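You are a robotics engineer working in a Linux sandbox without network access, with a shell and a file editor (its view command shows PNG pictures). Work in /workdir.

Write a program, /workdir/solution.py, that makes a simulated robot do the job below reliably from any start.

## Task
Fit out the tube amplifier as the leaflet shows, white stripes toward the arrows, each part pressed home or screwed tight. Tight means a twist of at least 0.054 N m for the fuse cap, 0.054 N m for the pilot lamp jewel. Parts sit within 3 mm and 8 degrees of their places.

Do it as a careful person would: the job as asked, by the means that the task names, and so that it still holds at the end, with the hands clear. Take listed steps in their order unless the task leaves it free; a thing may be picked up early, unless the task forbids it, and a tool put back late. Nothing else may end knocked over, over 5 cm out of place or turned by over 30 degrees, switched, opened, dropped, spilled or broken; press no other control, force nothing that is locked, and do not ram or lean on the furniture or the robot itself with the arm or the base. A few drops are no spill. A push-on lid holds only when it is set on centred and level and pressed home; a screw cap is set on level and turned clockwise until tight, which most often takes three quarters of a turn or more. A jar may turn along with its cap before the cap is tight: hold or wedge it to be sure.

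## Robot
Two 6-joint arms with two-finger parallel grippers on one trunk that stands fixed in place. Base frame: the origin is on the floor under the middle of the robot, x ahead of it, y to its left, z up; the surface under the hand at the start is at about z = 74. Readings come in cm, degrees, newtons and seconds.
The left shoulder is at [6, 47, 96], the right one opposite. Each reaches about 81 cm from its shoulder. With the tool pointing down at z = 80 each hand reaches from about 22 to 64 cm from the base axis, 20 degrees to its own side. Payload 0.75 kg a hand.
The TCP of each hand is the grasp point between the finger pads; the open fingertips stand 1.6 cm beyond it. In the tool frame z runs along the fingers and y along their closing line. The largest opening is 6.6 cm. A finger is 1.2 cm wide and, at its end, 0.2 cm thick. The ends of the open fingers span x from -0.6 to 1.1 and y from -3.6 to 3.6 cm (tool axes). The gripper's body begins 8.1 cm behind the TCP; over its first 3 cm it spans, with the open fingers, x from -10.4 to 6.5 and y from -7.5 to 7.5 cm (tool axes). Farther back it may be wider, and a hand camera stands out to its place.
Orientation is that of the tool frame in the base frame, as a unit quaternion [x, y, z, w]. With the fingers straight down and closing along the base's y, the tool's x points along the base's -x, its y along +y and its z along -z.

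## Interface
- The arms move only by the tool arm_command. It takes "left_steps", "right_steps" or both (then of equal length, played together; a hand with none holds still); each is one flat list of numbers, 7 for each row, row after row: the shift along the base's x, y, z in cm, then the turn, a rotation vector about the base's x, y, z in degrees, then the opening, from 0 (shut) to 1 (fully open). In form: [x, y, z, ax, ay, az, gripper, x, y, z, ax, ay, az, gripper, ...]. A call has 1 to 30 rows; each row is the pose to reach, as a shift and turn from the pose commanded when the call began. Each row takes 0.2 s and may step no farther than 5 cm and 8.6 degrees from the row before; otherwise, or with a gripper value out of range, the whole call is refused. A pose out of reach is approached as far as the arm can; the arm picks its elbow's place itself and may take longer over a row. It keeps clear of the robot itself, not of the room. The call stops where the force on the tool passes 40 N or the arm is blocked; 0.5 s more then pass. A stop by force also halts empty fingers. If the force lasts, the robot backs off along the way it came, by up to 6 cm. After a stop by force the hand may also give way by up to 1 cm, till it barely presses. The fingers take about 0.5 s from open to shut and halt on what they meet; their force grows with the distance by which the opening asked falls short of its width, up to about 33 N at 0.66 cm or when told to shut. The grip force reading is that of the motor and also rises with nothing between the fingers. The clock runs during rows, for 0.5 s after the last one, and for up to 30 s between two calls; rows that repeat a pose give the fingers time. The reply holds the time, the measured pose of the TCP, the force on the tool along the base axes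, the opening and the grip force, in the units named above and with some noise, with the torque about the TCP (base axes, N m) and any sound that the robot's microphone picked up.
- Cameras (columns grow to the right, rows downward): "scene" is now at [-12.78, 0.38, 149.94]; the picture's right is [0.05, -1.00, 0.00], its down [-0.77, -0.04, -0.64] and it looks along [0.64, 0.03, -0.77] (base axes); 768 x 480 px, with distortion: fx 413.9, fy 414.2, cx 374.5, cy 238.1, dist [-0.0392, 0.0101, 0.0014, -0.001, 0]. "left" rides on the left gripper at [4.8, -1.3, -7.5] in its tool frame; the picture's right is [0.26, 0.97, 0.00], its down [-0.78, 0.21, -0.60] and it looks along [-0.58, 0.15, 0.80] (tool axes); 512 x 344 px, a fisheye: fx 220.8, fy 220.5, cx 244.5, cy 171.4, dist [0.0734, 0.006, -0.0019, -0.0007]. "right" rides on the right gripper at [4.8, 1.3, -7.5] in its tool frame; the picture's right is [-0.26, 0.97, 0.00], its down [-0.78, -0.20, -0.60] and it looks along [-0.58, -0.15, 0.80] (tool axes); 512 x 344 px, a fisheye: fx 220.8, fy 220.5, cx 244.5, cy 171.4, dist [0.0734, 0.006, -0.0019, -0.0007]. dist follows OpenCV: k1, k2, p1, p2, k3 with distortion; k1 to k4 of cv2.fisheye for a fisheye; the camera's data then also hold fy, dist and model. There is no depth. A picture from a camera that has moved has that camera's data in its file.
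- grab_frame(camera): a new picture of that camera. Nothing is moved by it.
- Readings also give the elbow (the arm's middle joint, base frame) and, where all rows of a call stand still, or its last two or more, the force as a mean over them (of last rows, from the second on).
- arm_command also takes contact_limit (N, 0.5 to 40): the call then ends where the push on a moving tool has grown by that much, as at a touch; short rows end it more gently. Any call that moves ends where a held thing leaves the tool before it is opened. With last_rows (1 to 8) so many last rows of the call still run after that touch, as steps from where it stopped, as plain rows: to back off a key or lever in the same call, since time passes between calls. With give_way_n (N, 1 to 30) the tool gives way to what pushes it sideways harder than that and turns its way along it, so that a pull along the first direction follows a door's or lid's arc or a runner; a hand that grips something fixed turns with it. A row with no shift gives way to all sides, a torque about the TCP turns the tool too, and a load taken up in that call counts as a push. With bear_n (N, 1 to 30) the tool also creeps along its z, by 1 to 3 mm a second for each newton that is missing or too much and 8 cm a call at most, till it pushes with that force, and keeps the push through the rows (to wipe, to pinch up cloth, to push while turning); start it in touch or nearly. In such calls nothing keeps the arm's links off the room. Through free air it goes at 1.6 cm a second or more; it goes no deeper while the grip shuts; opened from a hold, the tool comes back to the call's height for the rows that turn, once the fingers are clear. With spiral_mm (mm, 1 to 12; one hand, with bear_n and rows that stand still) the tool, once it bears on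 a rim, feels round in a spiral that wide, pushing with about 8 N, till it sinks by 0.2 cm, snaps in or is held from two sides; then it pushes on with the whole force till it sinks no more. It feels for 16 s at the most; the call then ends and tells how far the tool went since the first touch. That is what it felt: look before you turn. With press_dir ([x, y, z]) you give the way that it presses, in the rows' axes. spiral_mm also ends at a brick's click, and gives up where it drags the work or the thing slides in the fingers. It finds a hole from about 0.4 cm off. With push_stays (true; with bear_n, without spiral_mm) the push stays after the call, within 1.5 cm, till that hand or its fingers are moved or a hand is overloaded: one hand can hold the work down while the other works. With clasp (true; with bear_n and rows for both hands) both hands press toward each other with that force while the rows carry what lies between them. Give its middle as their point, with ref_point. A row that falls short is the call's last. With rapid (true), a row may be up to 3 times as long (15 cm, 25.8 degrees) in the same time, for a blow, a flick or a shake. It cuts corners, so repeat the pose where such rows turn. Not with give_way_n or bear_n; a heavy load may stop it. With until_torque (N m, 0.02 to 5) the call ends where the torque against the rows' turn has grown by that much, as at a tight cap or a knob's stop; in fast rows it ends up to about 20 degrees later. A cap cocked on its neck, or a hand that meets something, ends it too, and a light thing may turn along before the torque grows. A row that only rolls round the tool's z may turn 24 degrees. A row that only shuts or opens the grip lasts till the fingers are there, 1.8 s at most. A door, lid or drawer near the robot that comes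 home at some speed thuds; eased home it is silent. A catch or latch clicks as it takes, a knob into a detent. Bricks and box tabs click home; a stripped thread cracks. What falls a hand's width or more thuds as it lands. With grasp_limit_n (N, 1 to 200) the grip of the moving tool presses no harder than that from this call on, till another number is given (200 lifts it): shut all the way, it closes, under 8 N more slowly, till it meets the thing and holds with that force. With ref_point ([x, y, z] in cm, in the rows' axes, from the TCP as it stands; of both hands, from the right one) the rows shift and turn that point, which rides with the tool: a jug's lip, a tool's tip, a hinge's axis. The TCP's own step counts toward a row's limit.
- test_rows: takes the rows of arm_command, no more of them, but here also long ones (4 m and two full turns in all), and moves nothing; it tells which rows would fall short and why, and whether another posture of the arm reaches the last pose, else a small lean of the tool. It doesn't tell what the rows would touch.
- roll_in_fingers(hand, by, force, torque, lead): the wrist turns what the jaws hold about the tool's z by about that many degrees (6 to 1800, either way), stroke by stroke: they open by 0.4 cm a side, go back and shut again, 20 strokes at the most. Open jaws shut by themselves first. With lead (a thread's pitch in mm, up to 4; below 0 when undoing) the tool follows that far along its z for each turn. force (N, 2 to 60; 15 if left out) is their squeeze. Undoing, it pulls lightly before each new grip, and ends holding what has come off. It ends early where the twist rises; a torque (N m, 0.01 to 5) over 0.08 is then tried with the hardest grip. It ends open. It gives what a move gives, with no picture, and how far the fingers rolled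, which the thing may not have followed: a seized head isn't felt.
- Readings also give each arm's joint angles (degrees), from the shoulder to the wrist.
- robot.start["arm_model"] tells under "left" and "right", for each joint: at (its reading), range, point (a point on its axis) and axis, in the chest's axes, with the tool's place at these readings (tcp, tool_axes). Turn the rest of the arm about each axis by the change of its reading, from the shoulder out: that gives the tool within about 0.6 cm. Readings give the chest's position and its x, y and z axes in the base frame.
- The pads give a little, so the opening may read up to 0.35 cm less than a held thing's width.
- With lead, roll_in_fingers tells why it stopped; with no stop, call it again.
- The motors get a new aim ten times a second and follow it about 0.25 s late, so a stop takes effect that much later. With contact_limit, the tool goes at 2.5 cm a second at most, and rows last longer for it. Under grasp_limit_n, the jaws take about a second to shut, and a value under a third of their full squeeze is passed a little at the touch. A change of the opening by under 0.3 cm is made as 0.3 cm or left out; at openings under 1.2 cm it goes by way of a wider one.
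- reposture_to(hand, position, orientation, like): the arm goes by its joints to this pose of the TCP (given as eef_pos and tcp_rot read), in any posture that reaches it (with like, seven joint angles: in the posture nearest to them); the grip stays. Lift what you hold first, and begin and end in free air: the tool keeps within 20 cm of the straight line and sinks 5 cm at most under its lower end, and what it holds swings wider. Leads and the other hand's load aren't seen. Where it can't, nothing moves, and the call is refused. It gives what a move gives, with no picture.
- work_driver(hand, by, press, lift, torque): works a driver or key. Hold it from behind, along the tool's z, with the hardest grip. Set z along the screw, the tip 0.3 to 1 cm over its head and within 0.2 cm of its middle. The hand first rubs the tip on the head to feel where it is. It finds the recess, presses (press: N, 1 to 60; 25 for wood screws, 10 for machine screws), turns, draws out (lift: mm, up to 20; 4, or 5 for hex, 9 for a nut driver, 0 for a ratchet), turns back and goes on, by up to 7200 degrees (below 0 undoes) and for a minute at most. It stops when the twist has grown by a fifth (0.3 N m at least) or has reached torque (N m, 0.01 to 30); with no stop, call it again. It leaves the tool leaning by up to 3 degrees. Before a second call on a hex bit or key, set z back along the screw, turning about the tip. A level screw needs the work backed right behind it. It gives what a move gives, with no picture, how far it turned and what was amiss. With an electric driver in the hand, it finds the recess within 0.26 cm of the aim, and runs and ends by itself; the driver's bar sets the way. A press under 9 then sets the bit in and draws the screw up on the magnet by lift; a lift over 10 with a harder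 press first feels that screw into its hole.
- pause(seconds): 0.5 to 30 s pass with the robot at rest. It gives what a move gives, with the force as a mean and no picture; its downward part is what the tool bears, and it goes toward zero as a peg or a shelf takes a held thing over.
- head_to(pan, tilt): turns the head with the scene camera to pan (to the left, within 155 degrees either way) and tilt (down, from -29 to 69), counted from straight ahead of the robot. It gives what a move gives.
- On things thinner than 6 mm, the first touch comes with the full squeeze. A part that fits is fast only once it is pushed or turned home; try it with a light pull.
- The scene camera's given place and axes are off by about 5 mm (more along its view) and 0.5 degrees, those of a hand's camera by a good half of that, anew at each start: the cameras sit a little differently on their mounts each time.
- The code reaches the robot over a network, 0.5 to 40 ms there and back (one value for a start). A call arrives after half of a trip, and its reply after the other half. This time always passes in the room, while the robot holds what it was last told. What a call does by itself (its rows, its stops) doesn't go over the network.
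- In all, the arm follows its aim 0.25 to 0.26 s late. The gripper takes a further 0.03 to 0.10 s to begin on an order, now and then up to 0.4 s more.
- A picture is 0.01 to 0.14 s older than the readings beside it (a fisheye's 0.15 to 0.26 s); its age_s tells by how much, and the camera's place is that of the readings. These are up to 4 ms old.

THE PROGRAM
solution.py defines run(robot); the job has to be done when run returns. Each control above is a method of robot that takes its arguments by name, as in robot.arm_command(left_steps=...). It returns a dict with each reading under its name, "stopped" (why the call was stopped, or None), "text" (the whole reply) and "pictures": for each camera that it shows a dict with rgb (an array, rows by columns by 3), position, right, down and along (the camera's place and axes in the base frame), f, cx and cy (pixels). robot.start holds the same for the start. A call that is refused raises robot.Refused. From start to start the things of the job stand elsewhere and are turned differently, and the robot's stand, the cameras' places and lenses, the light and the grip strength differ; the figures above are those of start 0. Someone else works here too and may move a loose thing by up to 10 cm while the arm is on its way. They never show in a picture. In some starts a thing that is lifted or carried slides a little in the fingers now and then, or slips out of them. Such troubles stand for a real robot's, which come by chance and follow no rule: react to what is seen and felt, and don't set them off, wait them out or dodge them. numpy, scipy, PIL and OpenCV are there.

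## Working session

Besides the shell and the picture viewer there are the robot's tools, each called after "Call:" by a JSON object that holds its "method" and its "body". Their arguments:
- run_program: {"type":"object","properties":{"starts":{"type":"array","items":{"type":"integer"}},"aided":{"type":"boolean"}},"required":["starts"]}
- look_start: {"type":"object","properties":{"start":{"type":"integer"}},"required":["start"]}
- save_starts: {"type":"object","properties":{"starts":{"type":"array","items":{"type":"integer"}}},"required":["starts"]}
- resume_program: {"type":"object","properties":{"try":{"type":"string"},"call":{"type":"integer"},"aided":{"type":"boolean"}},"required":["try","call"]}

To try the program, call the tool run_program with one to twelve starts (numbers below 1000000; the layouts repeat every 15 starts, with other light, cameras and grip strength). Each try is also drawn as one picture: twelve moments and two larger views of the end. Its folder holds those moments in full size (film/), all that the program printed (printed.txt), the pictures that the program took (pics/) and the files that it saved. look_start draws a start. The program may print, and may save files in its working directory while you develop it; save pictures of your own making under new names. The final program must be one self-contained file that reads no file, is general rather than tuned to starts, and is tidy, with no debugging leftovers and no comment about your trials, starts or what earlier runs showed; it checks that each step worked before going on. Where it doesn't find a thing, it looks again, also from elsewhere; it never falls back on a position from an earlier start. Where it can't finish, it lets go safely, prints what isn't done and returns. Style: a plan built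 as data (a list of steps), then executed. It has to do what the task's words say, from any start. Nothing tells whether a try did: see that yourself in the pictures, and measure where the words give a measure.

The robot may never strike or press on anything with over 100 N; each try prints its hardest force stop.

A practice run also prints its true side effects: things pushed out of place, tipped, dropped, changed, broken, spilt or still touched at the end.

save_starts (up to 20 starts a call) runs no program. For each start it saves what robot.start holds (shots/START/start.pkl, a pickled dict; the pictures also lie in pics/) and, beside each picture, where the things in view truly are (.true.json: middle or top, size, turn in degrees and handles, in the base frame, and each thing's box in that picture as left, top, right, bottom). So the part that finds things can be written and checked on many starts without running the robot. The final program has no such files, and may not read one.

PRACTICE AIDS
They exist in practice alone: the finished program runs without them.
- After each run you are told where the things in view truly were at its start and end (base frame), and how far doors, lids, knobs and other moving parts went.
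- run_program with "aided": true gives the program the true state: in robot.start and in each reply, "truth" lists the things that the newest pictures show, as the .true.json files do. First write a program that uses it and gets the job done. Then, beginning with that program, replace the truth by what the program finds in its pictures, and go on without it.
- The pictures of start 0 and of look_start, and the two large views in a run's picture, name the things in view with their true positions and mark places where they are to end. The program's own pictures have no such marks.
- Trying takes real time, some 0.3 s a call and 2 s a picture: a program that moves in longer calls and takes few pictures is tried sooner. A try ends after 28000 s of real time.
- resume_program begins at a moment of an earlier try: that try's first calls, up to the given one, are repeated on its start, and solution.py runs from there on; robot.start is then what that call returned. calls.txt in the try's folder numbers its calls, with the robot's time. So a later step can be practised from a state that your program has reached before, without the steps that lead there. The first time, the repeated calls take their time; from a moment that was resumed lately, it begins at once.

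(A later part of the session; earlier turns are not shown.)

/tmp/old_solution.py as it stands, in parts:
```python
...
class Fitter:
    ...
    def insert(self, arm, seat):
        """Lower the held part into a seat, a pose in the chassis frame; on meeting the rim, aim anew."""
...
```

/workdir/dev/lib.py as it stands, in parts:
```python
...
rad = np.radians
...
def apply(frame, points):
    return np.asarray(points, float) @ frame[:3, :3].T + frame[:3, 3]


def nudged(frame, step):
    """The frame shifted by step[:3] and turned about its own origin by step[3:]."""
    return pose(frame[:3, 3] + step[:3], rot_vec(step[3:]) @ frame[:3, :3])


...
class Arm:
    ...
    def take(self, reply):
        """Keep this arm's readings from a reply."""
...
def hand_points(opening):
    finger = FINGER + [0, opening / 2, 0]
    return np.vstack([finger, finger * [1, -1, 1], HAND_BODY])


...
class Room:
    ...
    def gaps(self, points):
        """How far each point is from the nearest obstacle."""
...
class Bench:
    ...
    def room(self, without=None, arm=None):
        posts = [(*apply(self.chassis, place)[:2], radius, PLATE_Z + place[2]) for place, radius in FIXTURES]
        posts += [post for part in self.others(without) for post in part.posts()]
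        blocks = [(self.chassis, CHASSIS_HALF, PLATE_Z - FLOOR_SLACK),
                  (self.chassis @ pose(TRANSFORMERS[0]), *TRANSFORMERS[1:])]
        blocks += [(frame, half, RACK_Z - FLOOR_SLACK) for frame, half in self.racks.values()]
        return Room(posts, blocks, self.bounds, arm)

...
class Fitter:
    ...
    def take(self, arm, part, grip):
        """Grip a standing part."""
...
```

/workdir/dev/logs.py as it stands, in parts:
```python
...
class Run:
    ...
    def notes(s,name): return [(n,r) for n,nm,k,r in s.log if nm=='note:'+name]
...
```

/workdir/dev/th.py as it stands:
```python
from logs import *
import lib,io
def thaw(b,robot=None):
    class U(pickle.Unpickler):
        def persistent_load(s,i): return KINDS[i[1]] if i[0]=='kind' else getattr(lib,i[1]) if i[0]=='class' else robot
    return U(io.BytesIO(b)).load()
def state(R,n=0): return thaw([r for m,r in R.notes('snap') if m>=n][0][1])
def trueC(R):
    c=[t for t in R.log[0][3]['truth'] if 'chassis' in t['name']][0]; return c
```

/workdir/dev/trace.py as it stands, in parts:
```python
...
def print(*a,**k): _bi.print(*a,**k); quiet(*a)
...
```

Call:
{"method": "run_program", "body": {"starts": [78,79,80,81,82,83,84,85], "aided": true}}

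```text
start 78: the program ran to its end; ended at 1544 s after 937 calls; force stops 0; side effects: none; picture: runs/034_start78/film.png
truly, at the start (base frame, cm): amplifier chassis middle [50.4, -0.7, 80.1], turned -77.0 degrees; power tube middle [59.4, 40.9, 80.2], turned -73.0 degrees; power tube middle [59.0, 34.5, 80.2], turned -128.0 degrees; power tube middle [58.7, 28.1, 80.2], turned -93.0 degrees; power tube middle [53.4, 41.3, 80.2], turned -38.0 degrees; rectifier tube middle [58.9, -32.6, 81.0], turned -120.0 degrees; plug-in capacitor middle [59.4, -25.8, 79.2], turned -65.0 degrees; plug-in capacitor middle [58.3, -38.7, 79.2], turned -145.0 degrees; preamp tube middle [53.1, 34.9, 78.3], turned -113.0 degrees; tube shield middle [30.5, 19.2, 77.1], turned -59.0 degrees; control knob middle [29.0, -13.0, 75.0], turned -74.0 degrees; preamp tube middle [52.7, 28.5, 78.3], turned -53.0 degrees; tube shield middle [39.2, 25.5, 77.1], turned -85.0 degrees; control knob middle [38.5, -27.4, 75.0], turned -88.0 degrees; preamp tube middle [47.1, 28.8, 78.3], turned -83.0 degrees; tube shield middle [30.8, 34.4, 77.1], turned -74.0 degrees
truly, at the end (base frame, cm): amplifier chassis middle [50.4, -0.7, 80.1], turned -77.0 degrees; power tube middle [50.5, 2.3, 85.3], turned -78.0 degrees; power tube middle [47.9, 13.6, 85.3], turned -77.0 degrees; power tube middle [51.8, -3.3, 85.3], turned -71.0 degrees; power tube middle [49.2, 8.0, 85.3], turned -76.0 degrees; rectifier tube middle [53.1, -9.0, 86.0], turned -77.0 degrees; plug-in capacitor middle [48.6, -13.6, 84.3], turned -77.0 degrees; plug-in capacitor middle [54.2, -14.7, 84.3], turned -76.0 degrees; tube shield middle [44.6, 3.9, 82.8], turned -170.0 degrees; control knob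 middle [42.2, -5.1, 80.9], turned 66.0 degrees; tube shield middle [45.9, -1.7, 82.8], turned 141.0 degrees; control knob middle [43.5, -11.0, 80.9], turned 42.0 degrees; tube shield middle [43.3, 9.6, 82.8], turned 77.0 degrees; control knob middle [44.9, -16.8, 80.9], turned 60.0 degrees; fuse cap middle [47.2, -7.4, 82.1], turned 56.0 degrees; pilot lamp jewel middle [38.1, 11.9, 81.0], turned 148.0 degrees
fit: the shield is not where it was
All parts are fitted.
real time 1653, cpu 59, calls 937

start 79: the program ran to its end; ended at 1672 s after 1047 calls; force stops 6, the hardest at 66 N; side effects: none; picture: runs/034_start79/film.png
truly, at the start (base frame, cm): amplifier chassis middle [49.8, -2.7, 80.1], turned -89.0 degrees; power tube middle [66.0, 39.0, 80.2], turned -87.0 degrees; power tube middle [64.2, 32.8, 80.2], turned -142.0 degrees; power tube middle [62.4, 26.7, 80.2], turned -107.0 degrees; power tube middle [60.3, 40.7, 80.2], turned -52.0 degrees; rectifier tube middle [59.6, -35.6, 81.0], turned -108.0 degrees; plug-in capacitor middle [58.8, -28.9, 79.2], turned -53.0 degrees; plug-in capacitor middle [60.3, -41.8, 79.2], turned -133.0 degrees; preamp tube middle [58.5, 34.5, 78.3], turned -127.0 degrees; tube shield middle [39.7, 23.9, 77.1], turned -105.0 degrees; control knob middle [29.2, -13.6, 75.0], turned -65.0 degrees; preamp tube middle [56.7, 28.4, 78.3], turned -67.0 degrees; tube shield middle [34.6, 15.3, 77.1], turned -114.0 degrees; control knob middle [38.7, -25.6, 75.0], turned -102.0 degrees; preamp tube middle [51.3, 30.0, 78.3], turned -97.0 degrees; tube shield middle [32.2, 26.9, 77.1], turned -117.0 degrees
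truly, at the end (base frame, cm): amplifier chassis middle [49.8, -2.8, 80.1], turned -89.0 degrees; power tube middle [50.7, -5.6, 85.3], turned -89.0 degrees; power tube middle [50.3, 11.8, 85.3], turned -88.0 degrees; power tube middle [50.6, 0.2, 85.3], turned -94.0 degrees; power tube middle [50.4, 6.0, 85.3], turned -88.0 degrees; rectifier tube middle [50.8, -11.4, 86.0], turned -89.0 degrees; plug-in capacitor middle [51.1, -17.2, 84.3], turned -88.0 degrees; plug-in capacitor middle [45.5, -15.1, 84.3], turned -90.0 degrees; tube shield middle [45.2, -2.9, 82.8], turned 111.0 degrees; control knob middle [40.9, -5.5, 80.9], turned 62.0 degrees; tube shield middle [45.0, 8.7, 82.8], turned 62.0 degrees; control knob middle [41.2, -17.5, 80.9], turned 112.0 degrees; tube shield middle [45.1, 2.9, 82.8], turned 117.0 degrees; control knob middle [41.0, -11.5, 80.9], turned -53.0 degrees; fuse cap middle [45.4, -8.7, 82.1], turned 127.0 degrees; pilot lamp jewel middle [40.3, 12.0, 81.0], turned 145.0 degrees
fit: the capacitor does not snap in
fit: the knob is not where it was
All parts are fitted.
real time 1820, cpu 61, calls 1047

start 80: the program ran to its end; ended at 1579 s after 984 calls; force stops 0; side effects: none; picture: runs/034_start80/film.png
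truly, at the start (base frame, cm): amplifier chassis middle [51.3, -0.8, 80.1], turned -92.0 degrees; power tube middle [57.3, 43.2, 80.2], turned -35.0 degrees; power tube middle [61.0, 38.0, 80.2], turned -90.0 degrees; power tube middle [64.7, 32.8, 80.2], turned -55.0 degrees; power tube middle [52.4, 39.8, 80.2], turned 0.0 degrees; rectifier tube middle [64.4, -34.7, 81.0], turned -109.0 degrees; plug-in capacitor middle [63.6, -27.9, 79.2], turned -54.0 degrees; plug-in capacitor middle [65.0, -40.8, 79.2], turned -134.0 degrees; preamp tube middle [56.1, 34.5, 78.3], turned -75.0 degrees; tube shield middle [38.0, 22.9, 77.1], turned -98.0 degrees; control knob middle [31.4, -23.4, 75.0], turned -125.0 degrees; preamp tube middle [59.8, 29.3, 78.3], turned -15.0 degrees; tube shield middle [37.3, 28.4, 77.1], turned -115.0 degrees; control knob middle [39.8, -31.2, 75.0], turned -86.0 degrees; preamp tube middle [55.2, 26.1, 78.3], turned -45.0 degrees; tube shield middle [28.3, 23.1, 77.1], turned -84.0 degrees
truly, at the end (base frame, cm): amplifier chassis middle [51.3, -0.8, 80.1], turned -92.0 degrees; power tube middle [52.4, 7.8, 85.3], turned -91.0 degrees; power tube middle [52.0, -3.8, 85.3], turned -92.0 degrees; power tube middle [52.2, 2.0, 85.3], turned -92.0 degrees; power tube middle [52.6, 13.6, 85.3], turned -94.0 degrees; rectifier tube middle [51.9, -9.6, 86.0], turned -92.0 degrees; plug-in capacitor middle [46.3, -12.9, 84.3], turned -92.0 degrees; plug-in capacitor middle [51.7, -15.3, 84.3], turned -91.0 degrees; tube shield middle [46.7, -0.7, 82.8], turned 50.0 degrees; control knob middle [41.9, -15.0, 80.9], turned 122.0 degrees; tube shield middle [47.1, 10.9, 82.8], turned 29.0 degrees; control knob middle [42.1, -9.0, 80.9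], turned -32.0 degrees; tube shield middle [46.9, 5.1, 82.8], turned 78.0 degrees; control knob middle [42.3, -3.1, 80.9], turned -155.0 degrees; fuse cap middle [46.6, -6.5, 82.1], turned 33.0 degrees; pilot lamp jewel middle [42.6, 14.4, 81.0], turned 77.0 degrees
All parts are fitted.
real time 1677, cpu 56, calls 984

start 81: the program ran to its end; ended at 2666 s after 1387 calls; force stops 0; side effects: none; picture: runs/034_start81/film.png
truly, at the start (base frame, cm): amplifier chassis middle [49.9, -1.2, 80.1], turned -86.0 degrees; power tube middle [59.1, 40.5, 80.2], turned -47.0 degrees; power tube middle [61.5, 34.6, 80.2], turned -102.0 degrees; power tube middle [64.0, 28.7, 80.2], turned -67.0 degrees; power tube middle [53.5, 38.2, 80.2], turned -12.0 degrees; rectifier tube middle [63.8, -31.8, 81.0], turned -116.0 degrees; plug-in capacitor middle [63.9, -25.0, 79.2], turned -61.0 degrees; plug-in capacitor middle [63.7, -38.0, 79.2], turned -141.0 degrees; preamp tube middle [56.0, 32.3, 78.3], turned -87.0 degrees; tube shield middle [36.1, 21.7, 77.1], turned -81.0 degrees; control knob middle [42.3, -24.6, 75.0], turned -105.0 degrees; preamp tube middle [58.4, 26.4, 78.3], turned -27.0 degrees; tube shield middle [40.0, 27.7, 77.1], turned -119.0 degrees; control knob middle [50.3, -34.9, 75.0], turned -113.0 degrees; preamp tube middle [53.3, 24.3, 78.3], turned -57.0 degrees; tube shield middle [29.7, 22.7, 77.1], turned -55.0 degrees
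truly, at the end (base frame, cm): amplifier chassis middle [49.9, -1.2, 80.1], turned -86.0 degrees; power tube middle [50.1, 7.5, 85.3], turned -88.0 degrees; power tube middle [50.9, -4.0, 85.3], turned -88.0 degrees; power tube middle [50.5, 1.8, 85.3], turned -86.0 degrees; power tube middle [49.7, 13.3, 85.3], turned -85.0 degrees; rectifier tube middle [51.3, -9.8, 86.0], turned -86.0 degrees; plug-in capacitor middle [46.1, -13.7, 84.3], turned -86.0 degrees; plug-in capacitor middle [51.8, -15.6, 84.3], turned -87.0 degrees; tube shield middle [45.3, -1.5, 82.8], turned 146.0 degrees; control knob middle [41.9, -16.3, 80.9], turned 98.0 degrees; tube shield middle [40.0, 27.7, 77.1], turned -119.0 degrees; control knob middle [41.1, -4.3, 80.9], turned 53.0 degrees; preamp tube middle [52.5, 26.4, 77.2], turned -17.0 degrees; tube shield middle [44.9, 4.3, 82.8], turned -176.0 degrees; control knob middle [41.5, -10.3, 80.9], turned 16.0 degrees; fuse cap middle [45.7, -7.3, 82.1], turned 76.0 degrees
fit: the preamp tube is not where it was
fit: the preamp tube is not where it was
fit: the preamp tube is not where it was
fit: the preamp tube is not where it was
fit: the preamp tube is not where it was
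fit: the preamp tube is not where it was
fit: the preamp tube is not where it was
fit: no shield can be brought to its place
fit: no shield is to be seen
fit: no shield is to be seen
fit: no shield can be brought to its place
fit: no shield is to be seen
Not done: the preamp tube at -11.6, -4.4 cm from the middle of the chassis.
Not done: the shield at -11.6, -4.4 cm from the middle of the chassis.
real time 2328, cpu 117, calls 1387

start 82: the program ran to its end; ended at 1660 s after 1019 calls; force stops 5, the hardest at 62 N; side effects: none; picture: runs/034_start82/film.png
truly, at the start (base frame, cm): amplifier chassis middle [49.9, -0.5, 80.1], turned -90.0 degrees; power tube middle [64.6, 40.2, 80.2], turned -57.0 degrees; power tube middle [66.0, 33.9, 80.2], turned -112.0 degrees; power tube middle [67.4, 27.7, 80.2], turned -77.0 degrees; power tube middle [58.7, 38.8, 80.2], turned -22.0 degrees; rectifier tube middle [62.0, -35.3, 81.0], turned -110.0 degrees; plug-in capacitor middle [61.4, -28.5, 79.2], turned -55.0 degrees; plug-in capacitor middle [62.5, -41.5, 79.2], turned -135.0 degrees; preamp tube middle [60.2, 32.6, 78.3], turned -97.0 degrees; tube shield middle [38.2, 21.9, 77.1], turned -101.0 degrees; control knob middle [48.1, -22.3, 75.0], turned -109.0 degrees; preamp tube middle [61.6, 26.3, 78.3], turned -37.0 degrees; tube shield middle [39.2, 26.7, 77.1], turned -86.0 degrees; control knob middle [32.8, -19.8, 75.0], turned -81.0 degrees; preamp tube middle [56.1, 25.1, 78.3], turned -67.0 degrees; tube shield middle [46.3, 34.9, 77.1], turned -56.0 degrees
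truly, at the end (base frame, cm): amplifier chassis middle [49.9, -0.5, 80.1], turned -90.0 degrees; power tube middle [50.7, 2.3, 85.3], turned -91.0 degrees; power tube middle [50.7, 13.9, 85.3], turned -89.0 degrees; power tube middle [50.6, -3.4, 85.3], turned -90.0 degrees; power tube middle [50.7, 8.1, 85.3], turned -90.0 degrees; rectifier tube middle [50.6, -9.2, 86.0], turned -91.0 degrees; plug-in capacitor middle [50.7, -15.1, 84.3], turned -93.0 degrees; plug-in capacitor middle [45.3, -12.7, 84.3], turned -89.0 degrees; tube shield middle [45.3, 11.1, 82.8], turned 57.0 degrees; control knob middle [40.8, -15.0, 80.9], turned 107.0 degrees; tube shield middle [45.3, 5.3, 82.8], turned 40.0 degrees; control knob middle [40.8, -9.0, 80.9], turned 4.0 degrees; tube shield middle [45.3, -0.5, 82.8], turned 70.0 degrees; control knob middle [40.8, -3.0, 80.9], turned -174.0 degrees; fuse cap middle [45.2, -6.3, 82.1], turned 152.0 degrees; pilot lamp jewel middle [40.7, 14.5, 81.0], turned 106.0 degrees
fit: the right arm was stopped: stopped in row 4 (right hand): the held thing left the tool; the commanded pose is now the measured one
fit: the knob is not where it was
All parts are fitted.
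real time 1758, cpu 62, calls 1019

start 83: the program ran to its end; ended at 1552 s after 949 calls; force stops 0; side effects: none; picture: runs/034_start83/film.png
truly, at the start (base frame, cm): amplifier chassis middle [48.9, 0.3, 80.1], turned -88.0 degrees; glass fuse middle [55.4, -31.2, 76.0], turned -63.0 degrees; power tube middle [70.0, 39.1, 80.2], turned -77.0 degrees; power tube middle [69.1, 32.8, 80.2], turned -132.0 degrees; power tube middle [68.3, 26.5, 80.2], turned -97.0 degrees; power tube middle [64.0, 39.9, 80.2], turned -42.0 degrees; rectifier tube middle [62.0, -31.6, 81.0], turned -88.0 degrees; plug-in capacitor middle [58.9, -25.6, 79.2], turned -33.0 degrees; plug-in capacitor middle [64.7, -37.2, 79.2], turned -113.0 degrees; preamp tube middle [63.2, 33.6, 78.3], turned -117.0 degrees; tube shield middle [43.3, 22.1, 77.1], turned -66.0 degrees; control knob middle [38.0, -23.3, 75.0], turned -96.0 degrees; preamp tube middle [62.4, 27.2, 78.3], turned -57.0 degrees; tube shield middle [40.4, 27.5, 77.1], turned -88.0 degrees; control knob middle [43.6, -22.8, 75.0], turned -122.0 degrees; preamp tube middle [56.8, 28.0, 78.3], turned -87.0 degrees
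truly, at the end (base frame, cm): amplifier chassis middle [48.9, 0.3, 80.1], turned -88.0 degrees; power tube middle [49.8, -2.6, 85.3], turned -88.0 degrees; power tube middle [49.2, 14.8, 85.3], turned -89.0 degrees; power tube middle [49.4, 9.0, 85.3], turned -88.0 degrees; power tube middle [49.6, 3.2, 85.3], turned -88.0 degrees; rectifier tube middle [50.0, -8.4, 86.0], turned -88.0 degrees; plug-in capacitor middle [44.7, -12.1, 84.3], turned -91.0 degrees; plug-in capacitor middle [50.1, -14.2, 84.3], turned -89.0 degrees; tube shield middle [43.9, 11.7, 82.8], turned 34.0 degrees; control knob middle [40.0, -2.5, 80.9], turned 119.0 degrees; tube shield middle [44.3, 0.1, 82.8], turned 60.0 degrees; control knob middle [40.4, -14.5, 80.9], turned 130.0 degrees; tube shield middle [44.1, 5.9, 82.8], turned 61.0 degrees; control knob middle [40.2, -8.5, 80.9], turned 1.0 degrees; fuse cap middle [44.5, -5.7, 82.1], turned 78.0 degrees; pilot lamp jewel middle [39.2, 15.0, 81.0], turned 139.0 degrees
All parts are fitted.
real time 1645, cpu 52, calls 949

start 84: the program ran to its end; ended at 1738 s after 1103 calls; force stops 6, the hardest at 48 N; side effects: none; picture: runs/034_start84/film.png
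truly, at the start (base frame, cm): amplifier chassis middle [57.6, -3.0, 80.1], turned -94.0 degrees; power tube middle [59.7, 37.1, 80.2], turned -58.0 degrees; power tube middle [61.0, 30.8, 80.2], turned -113.0 degrees; power tube middle [62.4, 24.6, 80.2], turned -78.0 degrees; power tube middle [53.8, 35.8, 80.2], turned -23.0 degrees; rectifier tube middle [59.7, -36.9, 81.0], turned -105.0 degrees; plug-in capacitor middle [58.5, -30.2, 79.2], turned -50.0 degrees; plug-in capacitor middle [60.8, -43.0, 79.2], turned -130.0 degrees; preamp tube middle [55.2, 29.5, 78.3], turned -98.0 degrees; tube shield middle [31.7, 14.3, 77.1], turned -92.0 degrees; control knob middle [38.2, -15.9, 75.0], turned -92.0 degrees; preamp tube middle [56.5, 23.3, 78.3], turned -38.0 degrees; tube shield middle [38.8, 25.2, 77.1], turned -99.0 degrees; control knob middle [37.8, -24.1, 75.0], turned -114.0 degrees; preamp tube middle [51.1, 22.1, 78.3], turned -68.0 degrees; tube shield middle [32.6, 21.7, 77.1], turned -112.0 degrees
truly, at the end (base frame, cm): amplifier chassis middle [57.6, -3.0, 80.1], turned -94.0 degrees; power tube middle [59.5, 11.4, 85.3], turned -95.0 degrees; power tube middle [58.6, -0.2, 85.3], turned -95.0 degrees; power tube middle [59.1, 5.6, 85.3], turned -96.0 degrees; power tube middle [58.2, -6.0, 85.3], turned -95.0 degrees; rectifier tube middle [57.7, -11.7, 86.0], turned -95.0 degrees; plug-in capacitor middle [52.1, -14.8, 84.3], turned -94.0 degrees; plug-in capacitor middle [57.3, -17.5, 84.3], turned -95.0 degrees; tube shield middle [53.0, -2.7, 82.8], turned 124.0 degrees; control knob middle [48.5, -4.8, 80.9], turned 41.0 degrees; tube shield middle [53.5, 3.1, 82.8], turned 114.0 degrees; control knob middle [48.0, -10.8,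 80.9], turned -12.0 degrees; tube shield middle [53.9, 8.9, 82.8], turned 129.0 degrees; control knob middle [47.5, -16.8, 80.9], turned 63.0 degrees; fuse cap middle [52.6, -8.4, 82.1], turned 13.0 degrees; pilot lamp jewel middle [49.6, 12.7, 81.0], turned -143.0 degrees
All parts are fitted.
real time 1936, cpu 52, calls 1103

start 85: the program ran to its end; ended at 1675 s after 1005 calls; force stops 4, the hardest at 51 N; side effects: none; picture: runs/034_start85/film.png
truly, at the start (base frame, cm): amplifier chassis middle [58.1, -2.6, 80.1], turned -84.0 degrees; power tube middle [65.5, 39.3, 80.2], turned -63.0 degrees; power tube middle [66.3, 32.9, 80.2], turned -118.0 degrees; power tube middle [67.1, 26.5, 80.2], turned -83.0 degrees; power tube middle [59.6, 38.5, 80.2], turned -28.0 degrees; rectifier tube middle [63.2, -36.2, 81.0], turned -109.0 degrees; plug-in capacitor middle [62.4, -29.4, 79.2], turned -54.0 degrees; plug-in capacitor middle [63.9, -42.3, 79.2], turned -134.0 degrees; preamp tube middle [60.3, 32.2, 78.3], turned -103.0 degrees; tube shield middle [37.4, 23.9, 77.1], turned -57.0 degrees; control knob middle [32.8, -21.5, 75.0], turned -73.0 degrees; preamp tube middle [61.1, 25.8, 78.3], turned -43.0 degrees; tube shield middle [43.0, 19.9, 77.1], turned -73.0 degrees; control knob middle [46.7, -34.9, 75.0], turned -111.0 degrees; preamp tube middle [55.5, 25.1, 78.3], turned -73.0 degrees; tube shield middle [45.8, 28.5, 77.1], turned -88.0 degrees
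truly, at the end (base frame, cm): amplifier chassis middle [58.1, -2.6, 80.1], turned -84.0 degrees; power tube middle [57.4, 11.9, 85.3], turned -83.0 degrees; power tube middle [58.6, 0.4, 85.3], turned -84.0 degrees; power tube middle [58.0, 6.1, 85.3], turned -83.0 degrees; power tube middle [59.2, -5.4, 85.3], turned -84.0 degrees; rectifier tube middle [59.7, -11.2, 86.0], turned -86.0 degrees; plug-in capacitor middle [54.5, -15.2, 84.3], turned -84.0 degrees; plug-in capacitor middle [60.4, -16.9, 84.3], turned -84.0 degrees; tube shield middle [52.3, 8.5, 82.8], turned 176.0 degrees; control knob middle [50.0, -12.0, 80.9], turned 123.0 degrees; tube shield middle [53.5, -3.1, 82.8], turned 59.0 degrees; control knob middle [49.4, -6.0, 80.9], turned 137.0 degrees; tube shield middle [52.9, 2.7, 82.8], turned 130.0 degrees; control knob middle [50.6, -18.0, 80.9], turned -178.0 degrees; fuse cap middle [54.1, -8.9, 82.1], turned 93.0 degrees; pilot lamp jewel middle [47.4, 11.4, 81.0], turned -168.0 degrees
fit: the shield is not where it was
fit: the jewel is not where it was
All parts are fitted.
real time 1782, cpu 55, calls 1005
```

```bash
cd /workdir; python3 dev/sum.py 034 | cut -c1-900
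```

```text
034_start78 pow@42 yaw6; pow@144 end0.35; cap@206 p2 tilt4; cap@243 p2; fusC@405 s16; shi@657 !fit: the shield is not where it was; jew@704 s9; kno@830 h1; kno@905 !All parts are fitted. !real time 1653, cpu 59, calls 937;
034_start79 pow@80 yaw-5; cap@213 h2 p2w !fit: the capacitor does not snap inBww; pre@380 h1; fusC@500 s16; jew@786 s9ww <[898] the force on the tool passed> <[899] the force on the tool passed> <[911] the force on the tool passed> <[912] the force on the tool passed> <[923] the force on the tool passed> <[924] the force on the tool passed>; kno@928 !fit: the knob is not where it was; kno@1013 !All parts are fitted. !real time 1820, cpu 61, calls 1047;
034_start80 pow@122w; cap@267 p2; fusC@428 s16; jew@728 h1 s9ww; kno@954 !All parts are fitted. !real time 1677, cpu 56, calls 984;
034_start81 pow@104w; pre@332 !fit: the preamp tube is not where it was; pre@493 !fit: the preamp tube is not where it was; pre@570 !fit: the preamp tube is not where it was; pre@581 !fit: the preamp tube is not where it was; pre@632 !fit: the preamp tube is not where it was; pre@687 !fit: the preamp tube is not where it was; pre@729 !fit: the preamp tube is not where it was; fusC@782 s16; shi@1029 !fit: no shield can be brought to its place; shi@1056 !fit: no shield is to be seen; shi@1082 !fit: no shield is to be seen; shi@1085 !fit: no shield can be brought to its place; shi@1110 !fit: no shield is to be seen; jew@1132 h1 s9w <[1265] the held thing left the tool>; kno@1348 !Not done: the preamp tube at -11.6, -4.4 cm from the middle of the chassis. !Not done: the shield at -11.6, -4.4 cm from the middle of the chassis. !real time 2328, cpu 117, calls 1387;
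034_start82 cap@218 <[233] the held thing left the tool> !fit: the right arm was stopped: stopped in row 4 (right hand): the held thing left the too; cap@273ww; fusC@438 s16; jew@722 s9ww <[842] the force on the tool passed> <[843] the force on the tool passed> <[858] the force on the tool passed> <[859] the force on the tool passed> <[871] the force on the tool passed>; kno@909 !fit: the knob is not where it was; kno@950 h3 !All parts are fitted. !real time 1758, cpu 62, calls 1019;
034_start83 fusC@401 h1 s16; jew@708 s10ww; kno@916 !All parts are fitted. !real time 1645, cpu 52, calls 949;
034_start84 cap@258 p2; pre@372w; pre@402 h1; fusC@444 h1 s25; jew@830 s10 <[939] the force on the tool passed> <[950] the force on the tool passed> <[960] the force on the tool passed> <[961] the force on the tool passed> <[962] the force on the tool passed>; kno@1005 p3 <[1053] the force on the tool passed>; kno@1067 !All parts are fitted. !real time 1936, cpu 52, calls 1103;
034_start85 pow@42 h1; cap@213 p2; cap@249 p2 tilt4; pre@316ww; pre@371w; fusC@432 s21; shi@624 !fit: the shield is not where it was; jew@752 !fit: the jewel is not where it was; jew@759 s9 <[866] the force on the tool passed> <[867] the force on the tool passed> <[879] the force on the tool passed> <[880] the force on the tool passed>; kno@884 p2; kno@919 h1w; kno@964 p2 !All parts are fitted. !real time 1782, cpu 55, calls 1005;
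```

```bash
cd /workdir; grep -n -B32 -A3 -m1 "not where it was" runs/034_start81/trace.txt | cut -c1-190
```

```text
82-[263]  lower h 0.58 off [0.29 0.2 ] rot [-0.5  0.6 -0.1] F [-7.6, -3.6, 11.1]
83-   [267] heard: snap
84-[268]  pressed [14.32  1.16  0.32] yaw -0.4 tilt [-0.2  1. ] ['snap']
85-[271]  END fit 0.64 [ 0.   -0.01  0.42] tilt 0.8 marks 15 TRUE d [-0.1 -0.1  0. ] yaw -1 tilt 3
86-[271] ===== capacitor (12.2, -4.4)
87-[271] choose right [ 64.6  -24.24  74.8 ] cost 0.1 h 7.4 lean 24 head 36 turn -25 sure 10.6 views 2 
88-[273]  locate 1 True 0.74 [ 64.54 -24.23] TRUE d [ 0.14 -0.33  0.  ] yaw 25 tilt 0
89-[276]  locate 1 True 0.58 [ 64.53 -24.25] TRUE d [ 0.12 -0.32  0.  ] yaw 25 tilt 0
90-[276]  locate 2 True 0.66 [ 64.53 -24.24] TRUE d [ 0.13 -0.33  0.  ] yaw 25 tilt 0
91-[278]  lower h 0.03 off [-0.05 -0.09] rot [-0.2  0.5 -0.2] F [-5.7, -1.5, 2.5]
92-[279]  took opening 3.35 of 3.42 pad off [-0.06 -0.14  0.02]
93-[282]   stripe -0 turn 0 sure 18.5
94-[282]  view fits 0.65 0.69  moved [-0.13  0.02  0.01] marks 7 at [12.35 -4.61  4.07] yaw -0.2 tilt [-0.  1.] TRUE d [ 0.04 -0.16  0.03] yaw 0 tilt 1
95-[284]  view fits 0.65 0.65  moved [-0.12  0.01  0.03] marks 7 at [12.26 -4.36  3.17] yaw 0.1 tilt [-0.2  0. ] TRUE d [-0.05 -0.3  -0.07] yaw 0 tilt 0
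96-[297]  lower h 0.53 off [0.36 0.04] rot [ 1.1 -2.1  0.6] F [-2.5, -3.6, 13.7]
97-   [301] heard: snap
98-[302]  pressed [12.19 -4.29  0.25] yaw 0.4 tilt [ 1.  -1.9] ['snap']
99-[305]  END fit 0.74 [-0.04  0.02  0.14] tilt 1.7 marks 7 TRUE d [-0.   -0.36  0.  ] yaw 0 tilt 2
100-[305] ===== fuse (5.8, -4.4)
101-[305] choose right [ 58.62 -27.81  74.4 ] cost 0.2 h 2.9 lean 12 head 6 turn 12  
102-[307]  locate 1 True 0.55 [ 58.78 -27.69] TRUE d [ 0.03 -0.33  0.  ] yaw -5 tilt 0
103-[310]  locate 1 True 0.60 [ 58.79 -27.66] TRUE d [ 0.06 -0.35  0.  ] yaw -5 tilt 0
104-[310]  locate 2 True 0.55 [ 58.78 -27.67] TRUE d [ 0.05 -0.34  0.  ] yaw -5 tilt 0
105-[313]  lower h -0.09 off [-0.01  0.01] rot [-0.3  0.6 -0. ] F [-9.3, -2.8, 4.1]
106-[314]  took opening 0.51 of 0.60 pad off [ 0.    0.04 -0.09]
107-[317]  view fits 0.57 0.56  moved [0.02 0.02 0.01] marks 32 at [ 5.8  -4.26  4.59] yaw 97.5 tilt [-0.   0.1] TRUE d [ 0.   -0.15  0.01] yaw -20 tilt 0
108-[319]  view fits 0.59 0.59  moved [0.03 0.03 0.01] marks 32 at [ 5.82 -4.34  3.71] yaw 97.6 tilt [ 0.4 -0.2] TRUE d [-0.02 -0.17 -0.11] yaw -19 tilt 0
109-[329]  lower h -0.01 off [0.01 0.01] rot [-0.7  0.5 -0.1] F [3.5, 1.4, 4.9]
110-[332]  END fit 0.66 [-0.01  0.    0.  ] tilt 0.5 marks 28 TRUE d [-0.01 -0.22  0.  ] yaw -20 tilt 0
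111-[332] ===== preamp tube (0.0, -4.4)
112-[352] choose left [53.28 24.77 75.5 ] cost 0.3 h 3.6 lean 24 head 6 turn -29 sure 10.6 views 3 
113-[354]  locate 1 False 0.20 [53.28 24.77] TRUE d [-2.25  0.07  0.2 ] yaw 94 tilt 89
114:fit: the preamp tube is not where it was
115-[357] survey 19 [50.01 -0.72] [('shield', [29.7, 22.9]), ('shield', [39.9, 28.0]), ('shield', [36.1, 21.9]), ('knob', [51.0, -34.6]), ('knob', [42.9, -24.3]), ('knob', [34.9, -24.8]), ('
116-[357] ===== preamp tube (0.0, -4.4)
117-[465] choose left [58.51 27.11 75.5 ] cost 0.7 h 3.6 lean 18 head 48 turn -58 sure 25.4 views 6 
```

```bash
cd /workdir; cat dev/t34.py; python3 - <<'E'
import sys; sys.path.insert(0,'/workdir/dev')
from logs import *
R=Run('034_start81'); last=None
for n,r in R.replies.items():
    if n>356: break
    s=[(t['centre'],t['tilt']) for t in r.get('truth',[]) if 'preamp' in t['name']]
    if s!=last: print(n,[nm for k,nm,kw,q in R.log if k==n][0],list(r.get('pictures',{})),s)
    last=s
E
```

```text
from logs import *
import base64
exec(open('/workdir/dev/trace.py').read().split('F=None')[0])
R=Run(sys.argv[1]); side=sys.argv[2]; n0,n1=int(sys.argv[3]),int(sys.argv[4]); name=sys.argv[5]
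F=thaw([r for n,r in R.notes('snap') if n<=n1][-1][1]); a=F.arms[side=='right']; C=F.bench.chassis
tc=[t for n,r in R.replies.items() for t in r.get('truth',[]) if 'chassis' in t['name']][0]
TC=pose([*tc['centre'][:2],PLATE_Z],rot_z(rad(tc['yaw'])))
for n,nm,kw,r in R.log:
    if nm=='arm_command' and side+'_steps' in kw and n0<=n<=n1:
        a.take(r); st=np.array(kw[side+'_steps']).reshape(-1,7)
        ts=[t for t in r.get('truth',[]) if name in t['name']]
        ts.sort(key=lambda t:norm(np.array(t['centre'])-a.tool[:3,3]))
        s=''
        if ts:
            t=ts[0]; l=apply(inverse(TC),t['centre'])+[0,0.2,0]; w=apply(C,l)
            s='chassis %s z %s intool %s yaw %s tilt %s'%(l[:2],t['foot_top_z'],apply(inverse(a.tool),w),t['yaw'],t['tilt'])
        L=inverse(C)@a.tool
        print(n,len(st),st[-1][:3],'tcp',L[:3,3],'o %.2f'%a.opening,s,'F',np.array(r[side+'_wrist_force']).round(0),r['stopped'] or '')
0 start ['scene', 'right', 'left'] [([56.0, 32.3, 78.3], 0), ([58.4, 26.4, 78.3], 0), ([53.3, 24.3, 78.3], 0)]
172 arm_command [] [([56.0, 32.3, 78.3], 0), ([58.5, 26.4, 78.3], 0), ([53.3, 24.3, 78.3], 0)]
353 arm_command [] [([56.0, 32.3, 78.3], 0), ([58.5, 26.4, 78.3], 0), ([53.3, 26.5, 77.2], 89)]
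```

```bash
cd /workdir; cat > dev/t52.py <<'E'
# clearance along the commanded rows of some calls
from th import *
R=Run(sys.argv[1]); side=sys.argv[2]; n0,n1=int(sys.argv[3]),int(sys.argv[4])
F=thaw([r for n,r in R.notes('snap') if n<=n1][-1][1]); a=F.arms[side=='right']; room=F.bench.room()
prev=None
for n,nm,kw,r in R.log:
    if nm in('arm_command','reposture_to') and (side+'_steps' in kw or kw.get('hand')==side) and n<=n1:
        a.take(r)
        if n>=n0:
            st=np.array(kw.get(side+'_steps',[0]*7)).reshape(-1,7); T=a.tool
            out=[]
            if prev is not None:
                for row in st:
                    t=nudged(prev,np.r_[row[:3],rad(row[3:6])]); g=room.gaps(apply(t,hand_points(a.opening))); out.append('%.1f'%g.min())
            print(n,'tcp',T[:3,3],'lean %.0f head %.0f'%(np.degrees(np.arccos(-T[2,2])),np.degrees(np.arctan2(T[1,2],T[0,2]))),'J',np.degrees(a.joints).round(0),'o',a.opening,'gap %.1f'%room.gaps(apply(T,hand_points(a.opening))).min(),' '.join(out),r['stopped'] or '')
        prev=a.tool
E
python3 dev/t52.py 034_start81 left 332 353
```

```text
335 tcp [53.16 34.01 80.11] lean 24 head 1 J [-19.  29. 105.  19.  24. -34.] o 6.59 gap 1.7 29.8 30.7 31.4 31.9 32.3 32.5 32.6 32.5 32.4 32.2 31.8 31.2 31.2 28.7 26.7 24.7 22.7 20.7 18.6 13.0 12.3 5.9 4.2 2.8 2.3 2.3 2.3 2.3 
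337 tcp [54.34 35.06 79.99] lean 24 head -30 J [-12.  30. 103. -19.  25.  35.] o 6.59 gap 1.6 1.6 1.6 1.6 1.6 1.5 1.3 1.3 1.3 1.3 
339 tcp [53.75 28.48 84.57] lean 38 head 0 J [-28.  25. 108.  54.  20. -73.] o 6.59 gap 1.7 2.0 3.6 5.4 5.4 4.1 3.2 2.8 3.0 2.2 1.5 1.5 1.5 1.5 
341 tcp [56.67 25.89 85.32] lean 18 head 75 J [ -30.   50.   52.   18.   82. -106.] o 6.59 gap 2.7 7.2 7.2 4.9 3.9 3.8 3.7 3.5 3.4 3.4 3.6 3.8 3.8 3.4 3.0 3.0 3.0 3.0 
343 tcp [56.32 26.97 80.19] lean 4 head 47 J [-24.  48.  66.   4.  65. -69.] o 6.59 gap 0.9 3.5 4.4 5.0 5.2 5.9 6.1 6.1 1.5 0.6 0.6 0.6 0.6 
345 tcp [56.4  26.59 80.27] lean 4 head 66 J [-24.  49.  63.   4.  68. -85.] o 6.59 gap 0.8 1.4 3.0 4.7 4.7 2.8 1.5 1.5 0.9 0.9 0.9 
347 tcp [50.69 25.31 79.94] lean 24 head 15 J [-34.  33.  98.  30.  36. -70.] o 6.59 gap 1.4 1.4 2.8 4.5 4.5 4.6 4.7 4.2 4.2 4.2 4.1 3.6 3.7 3.7 1.8 1.6 1.6 1.6 1.6 
349 tcp [50.76 24.01 82.08] lean 4 head 49 J [-29.  39.  78.   4.  62. -75.] o 6.59 gap 1.3 1.3 2.4 3.5 3.5 3.2 2.7 2.7 2.7 2.3 1.9 1.9 1.2 1.2 1.2 
351 tcp [52.68 26.05 81.81] lean 18 head 31 J [-31.  36.  86.  20.  50. -72.] o 6.59 gap 0.7 1.8 2.5 2.5 2.9 3.3 3.8 4.3 4.3 1.6 1.0 1.0 1.0 
353 tcp [53.14 24.67 84.4 ] lean 24 head 6 J [-31.  30.  93.  22.  39. -51.] o 3.31 gap 1.4 3.4 5.3 5.3 4.3 3.4 2.7 2.4 2.4 2.4 2.4 
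```

```bash
cd /workdir; ls; wc -l src/*.py; cat build.sh
```

```text
build.sh
dev
pics
runs
shots
solution.py
src
start0
v
  169 src/10_base.py
  151 src/20_chassis.py
  338 src/25_parts.py
  287 src/30_arm.py
   90 src/40_room.py
  158 src/50_bench.py
  179 src/60_planning.py
  466 src/70_fitter.py
   41 src/80_plan.py
 1879 total
#!/bin/bash
# usage: build.sh [experiment.py]  -> dev build ; build.sh final -> final
cd /workdir
if [ "$1" = final ]; then cat src/*.py > solution.py; else cat src/*.py "$@" dev/harness.py > solution.py; fi
cat src/*.py > dev/lib.py
python3 -c "import ast;ast.parse(open('solution.py').read())"
```

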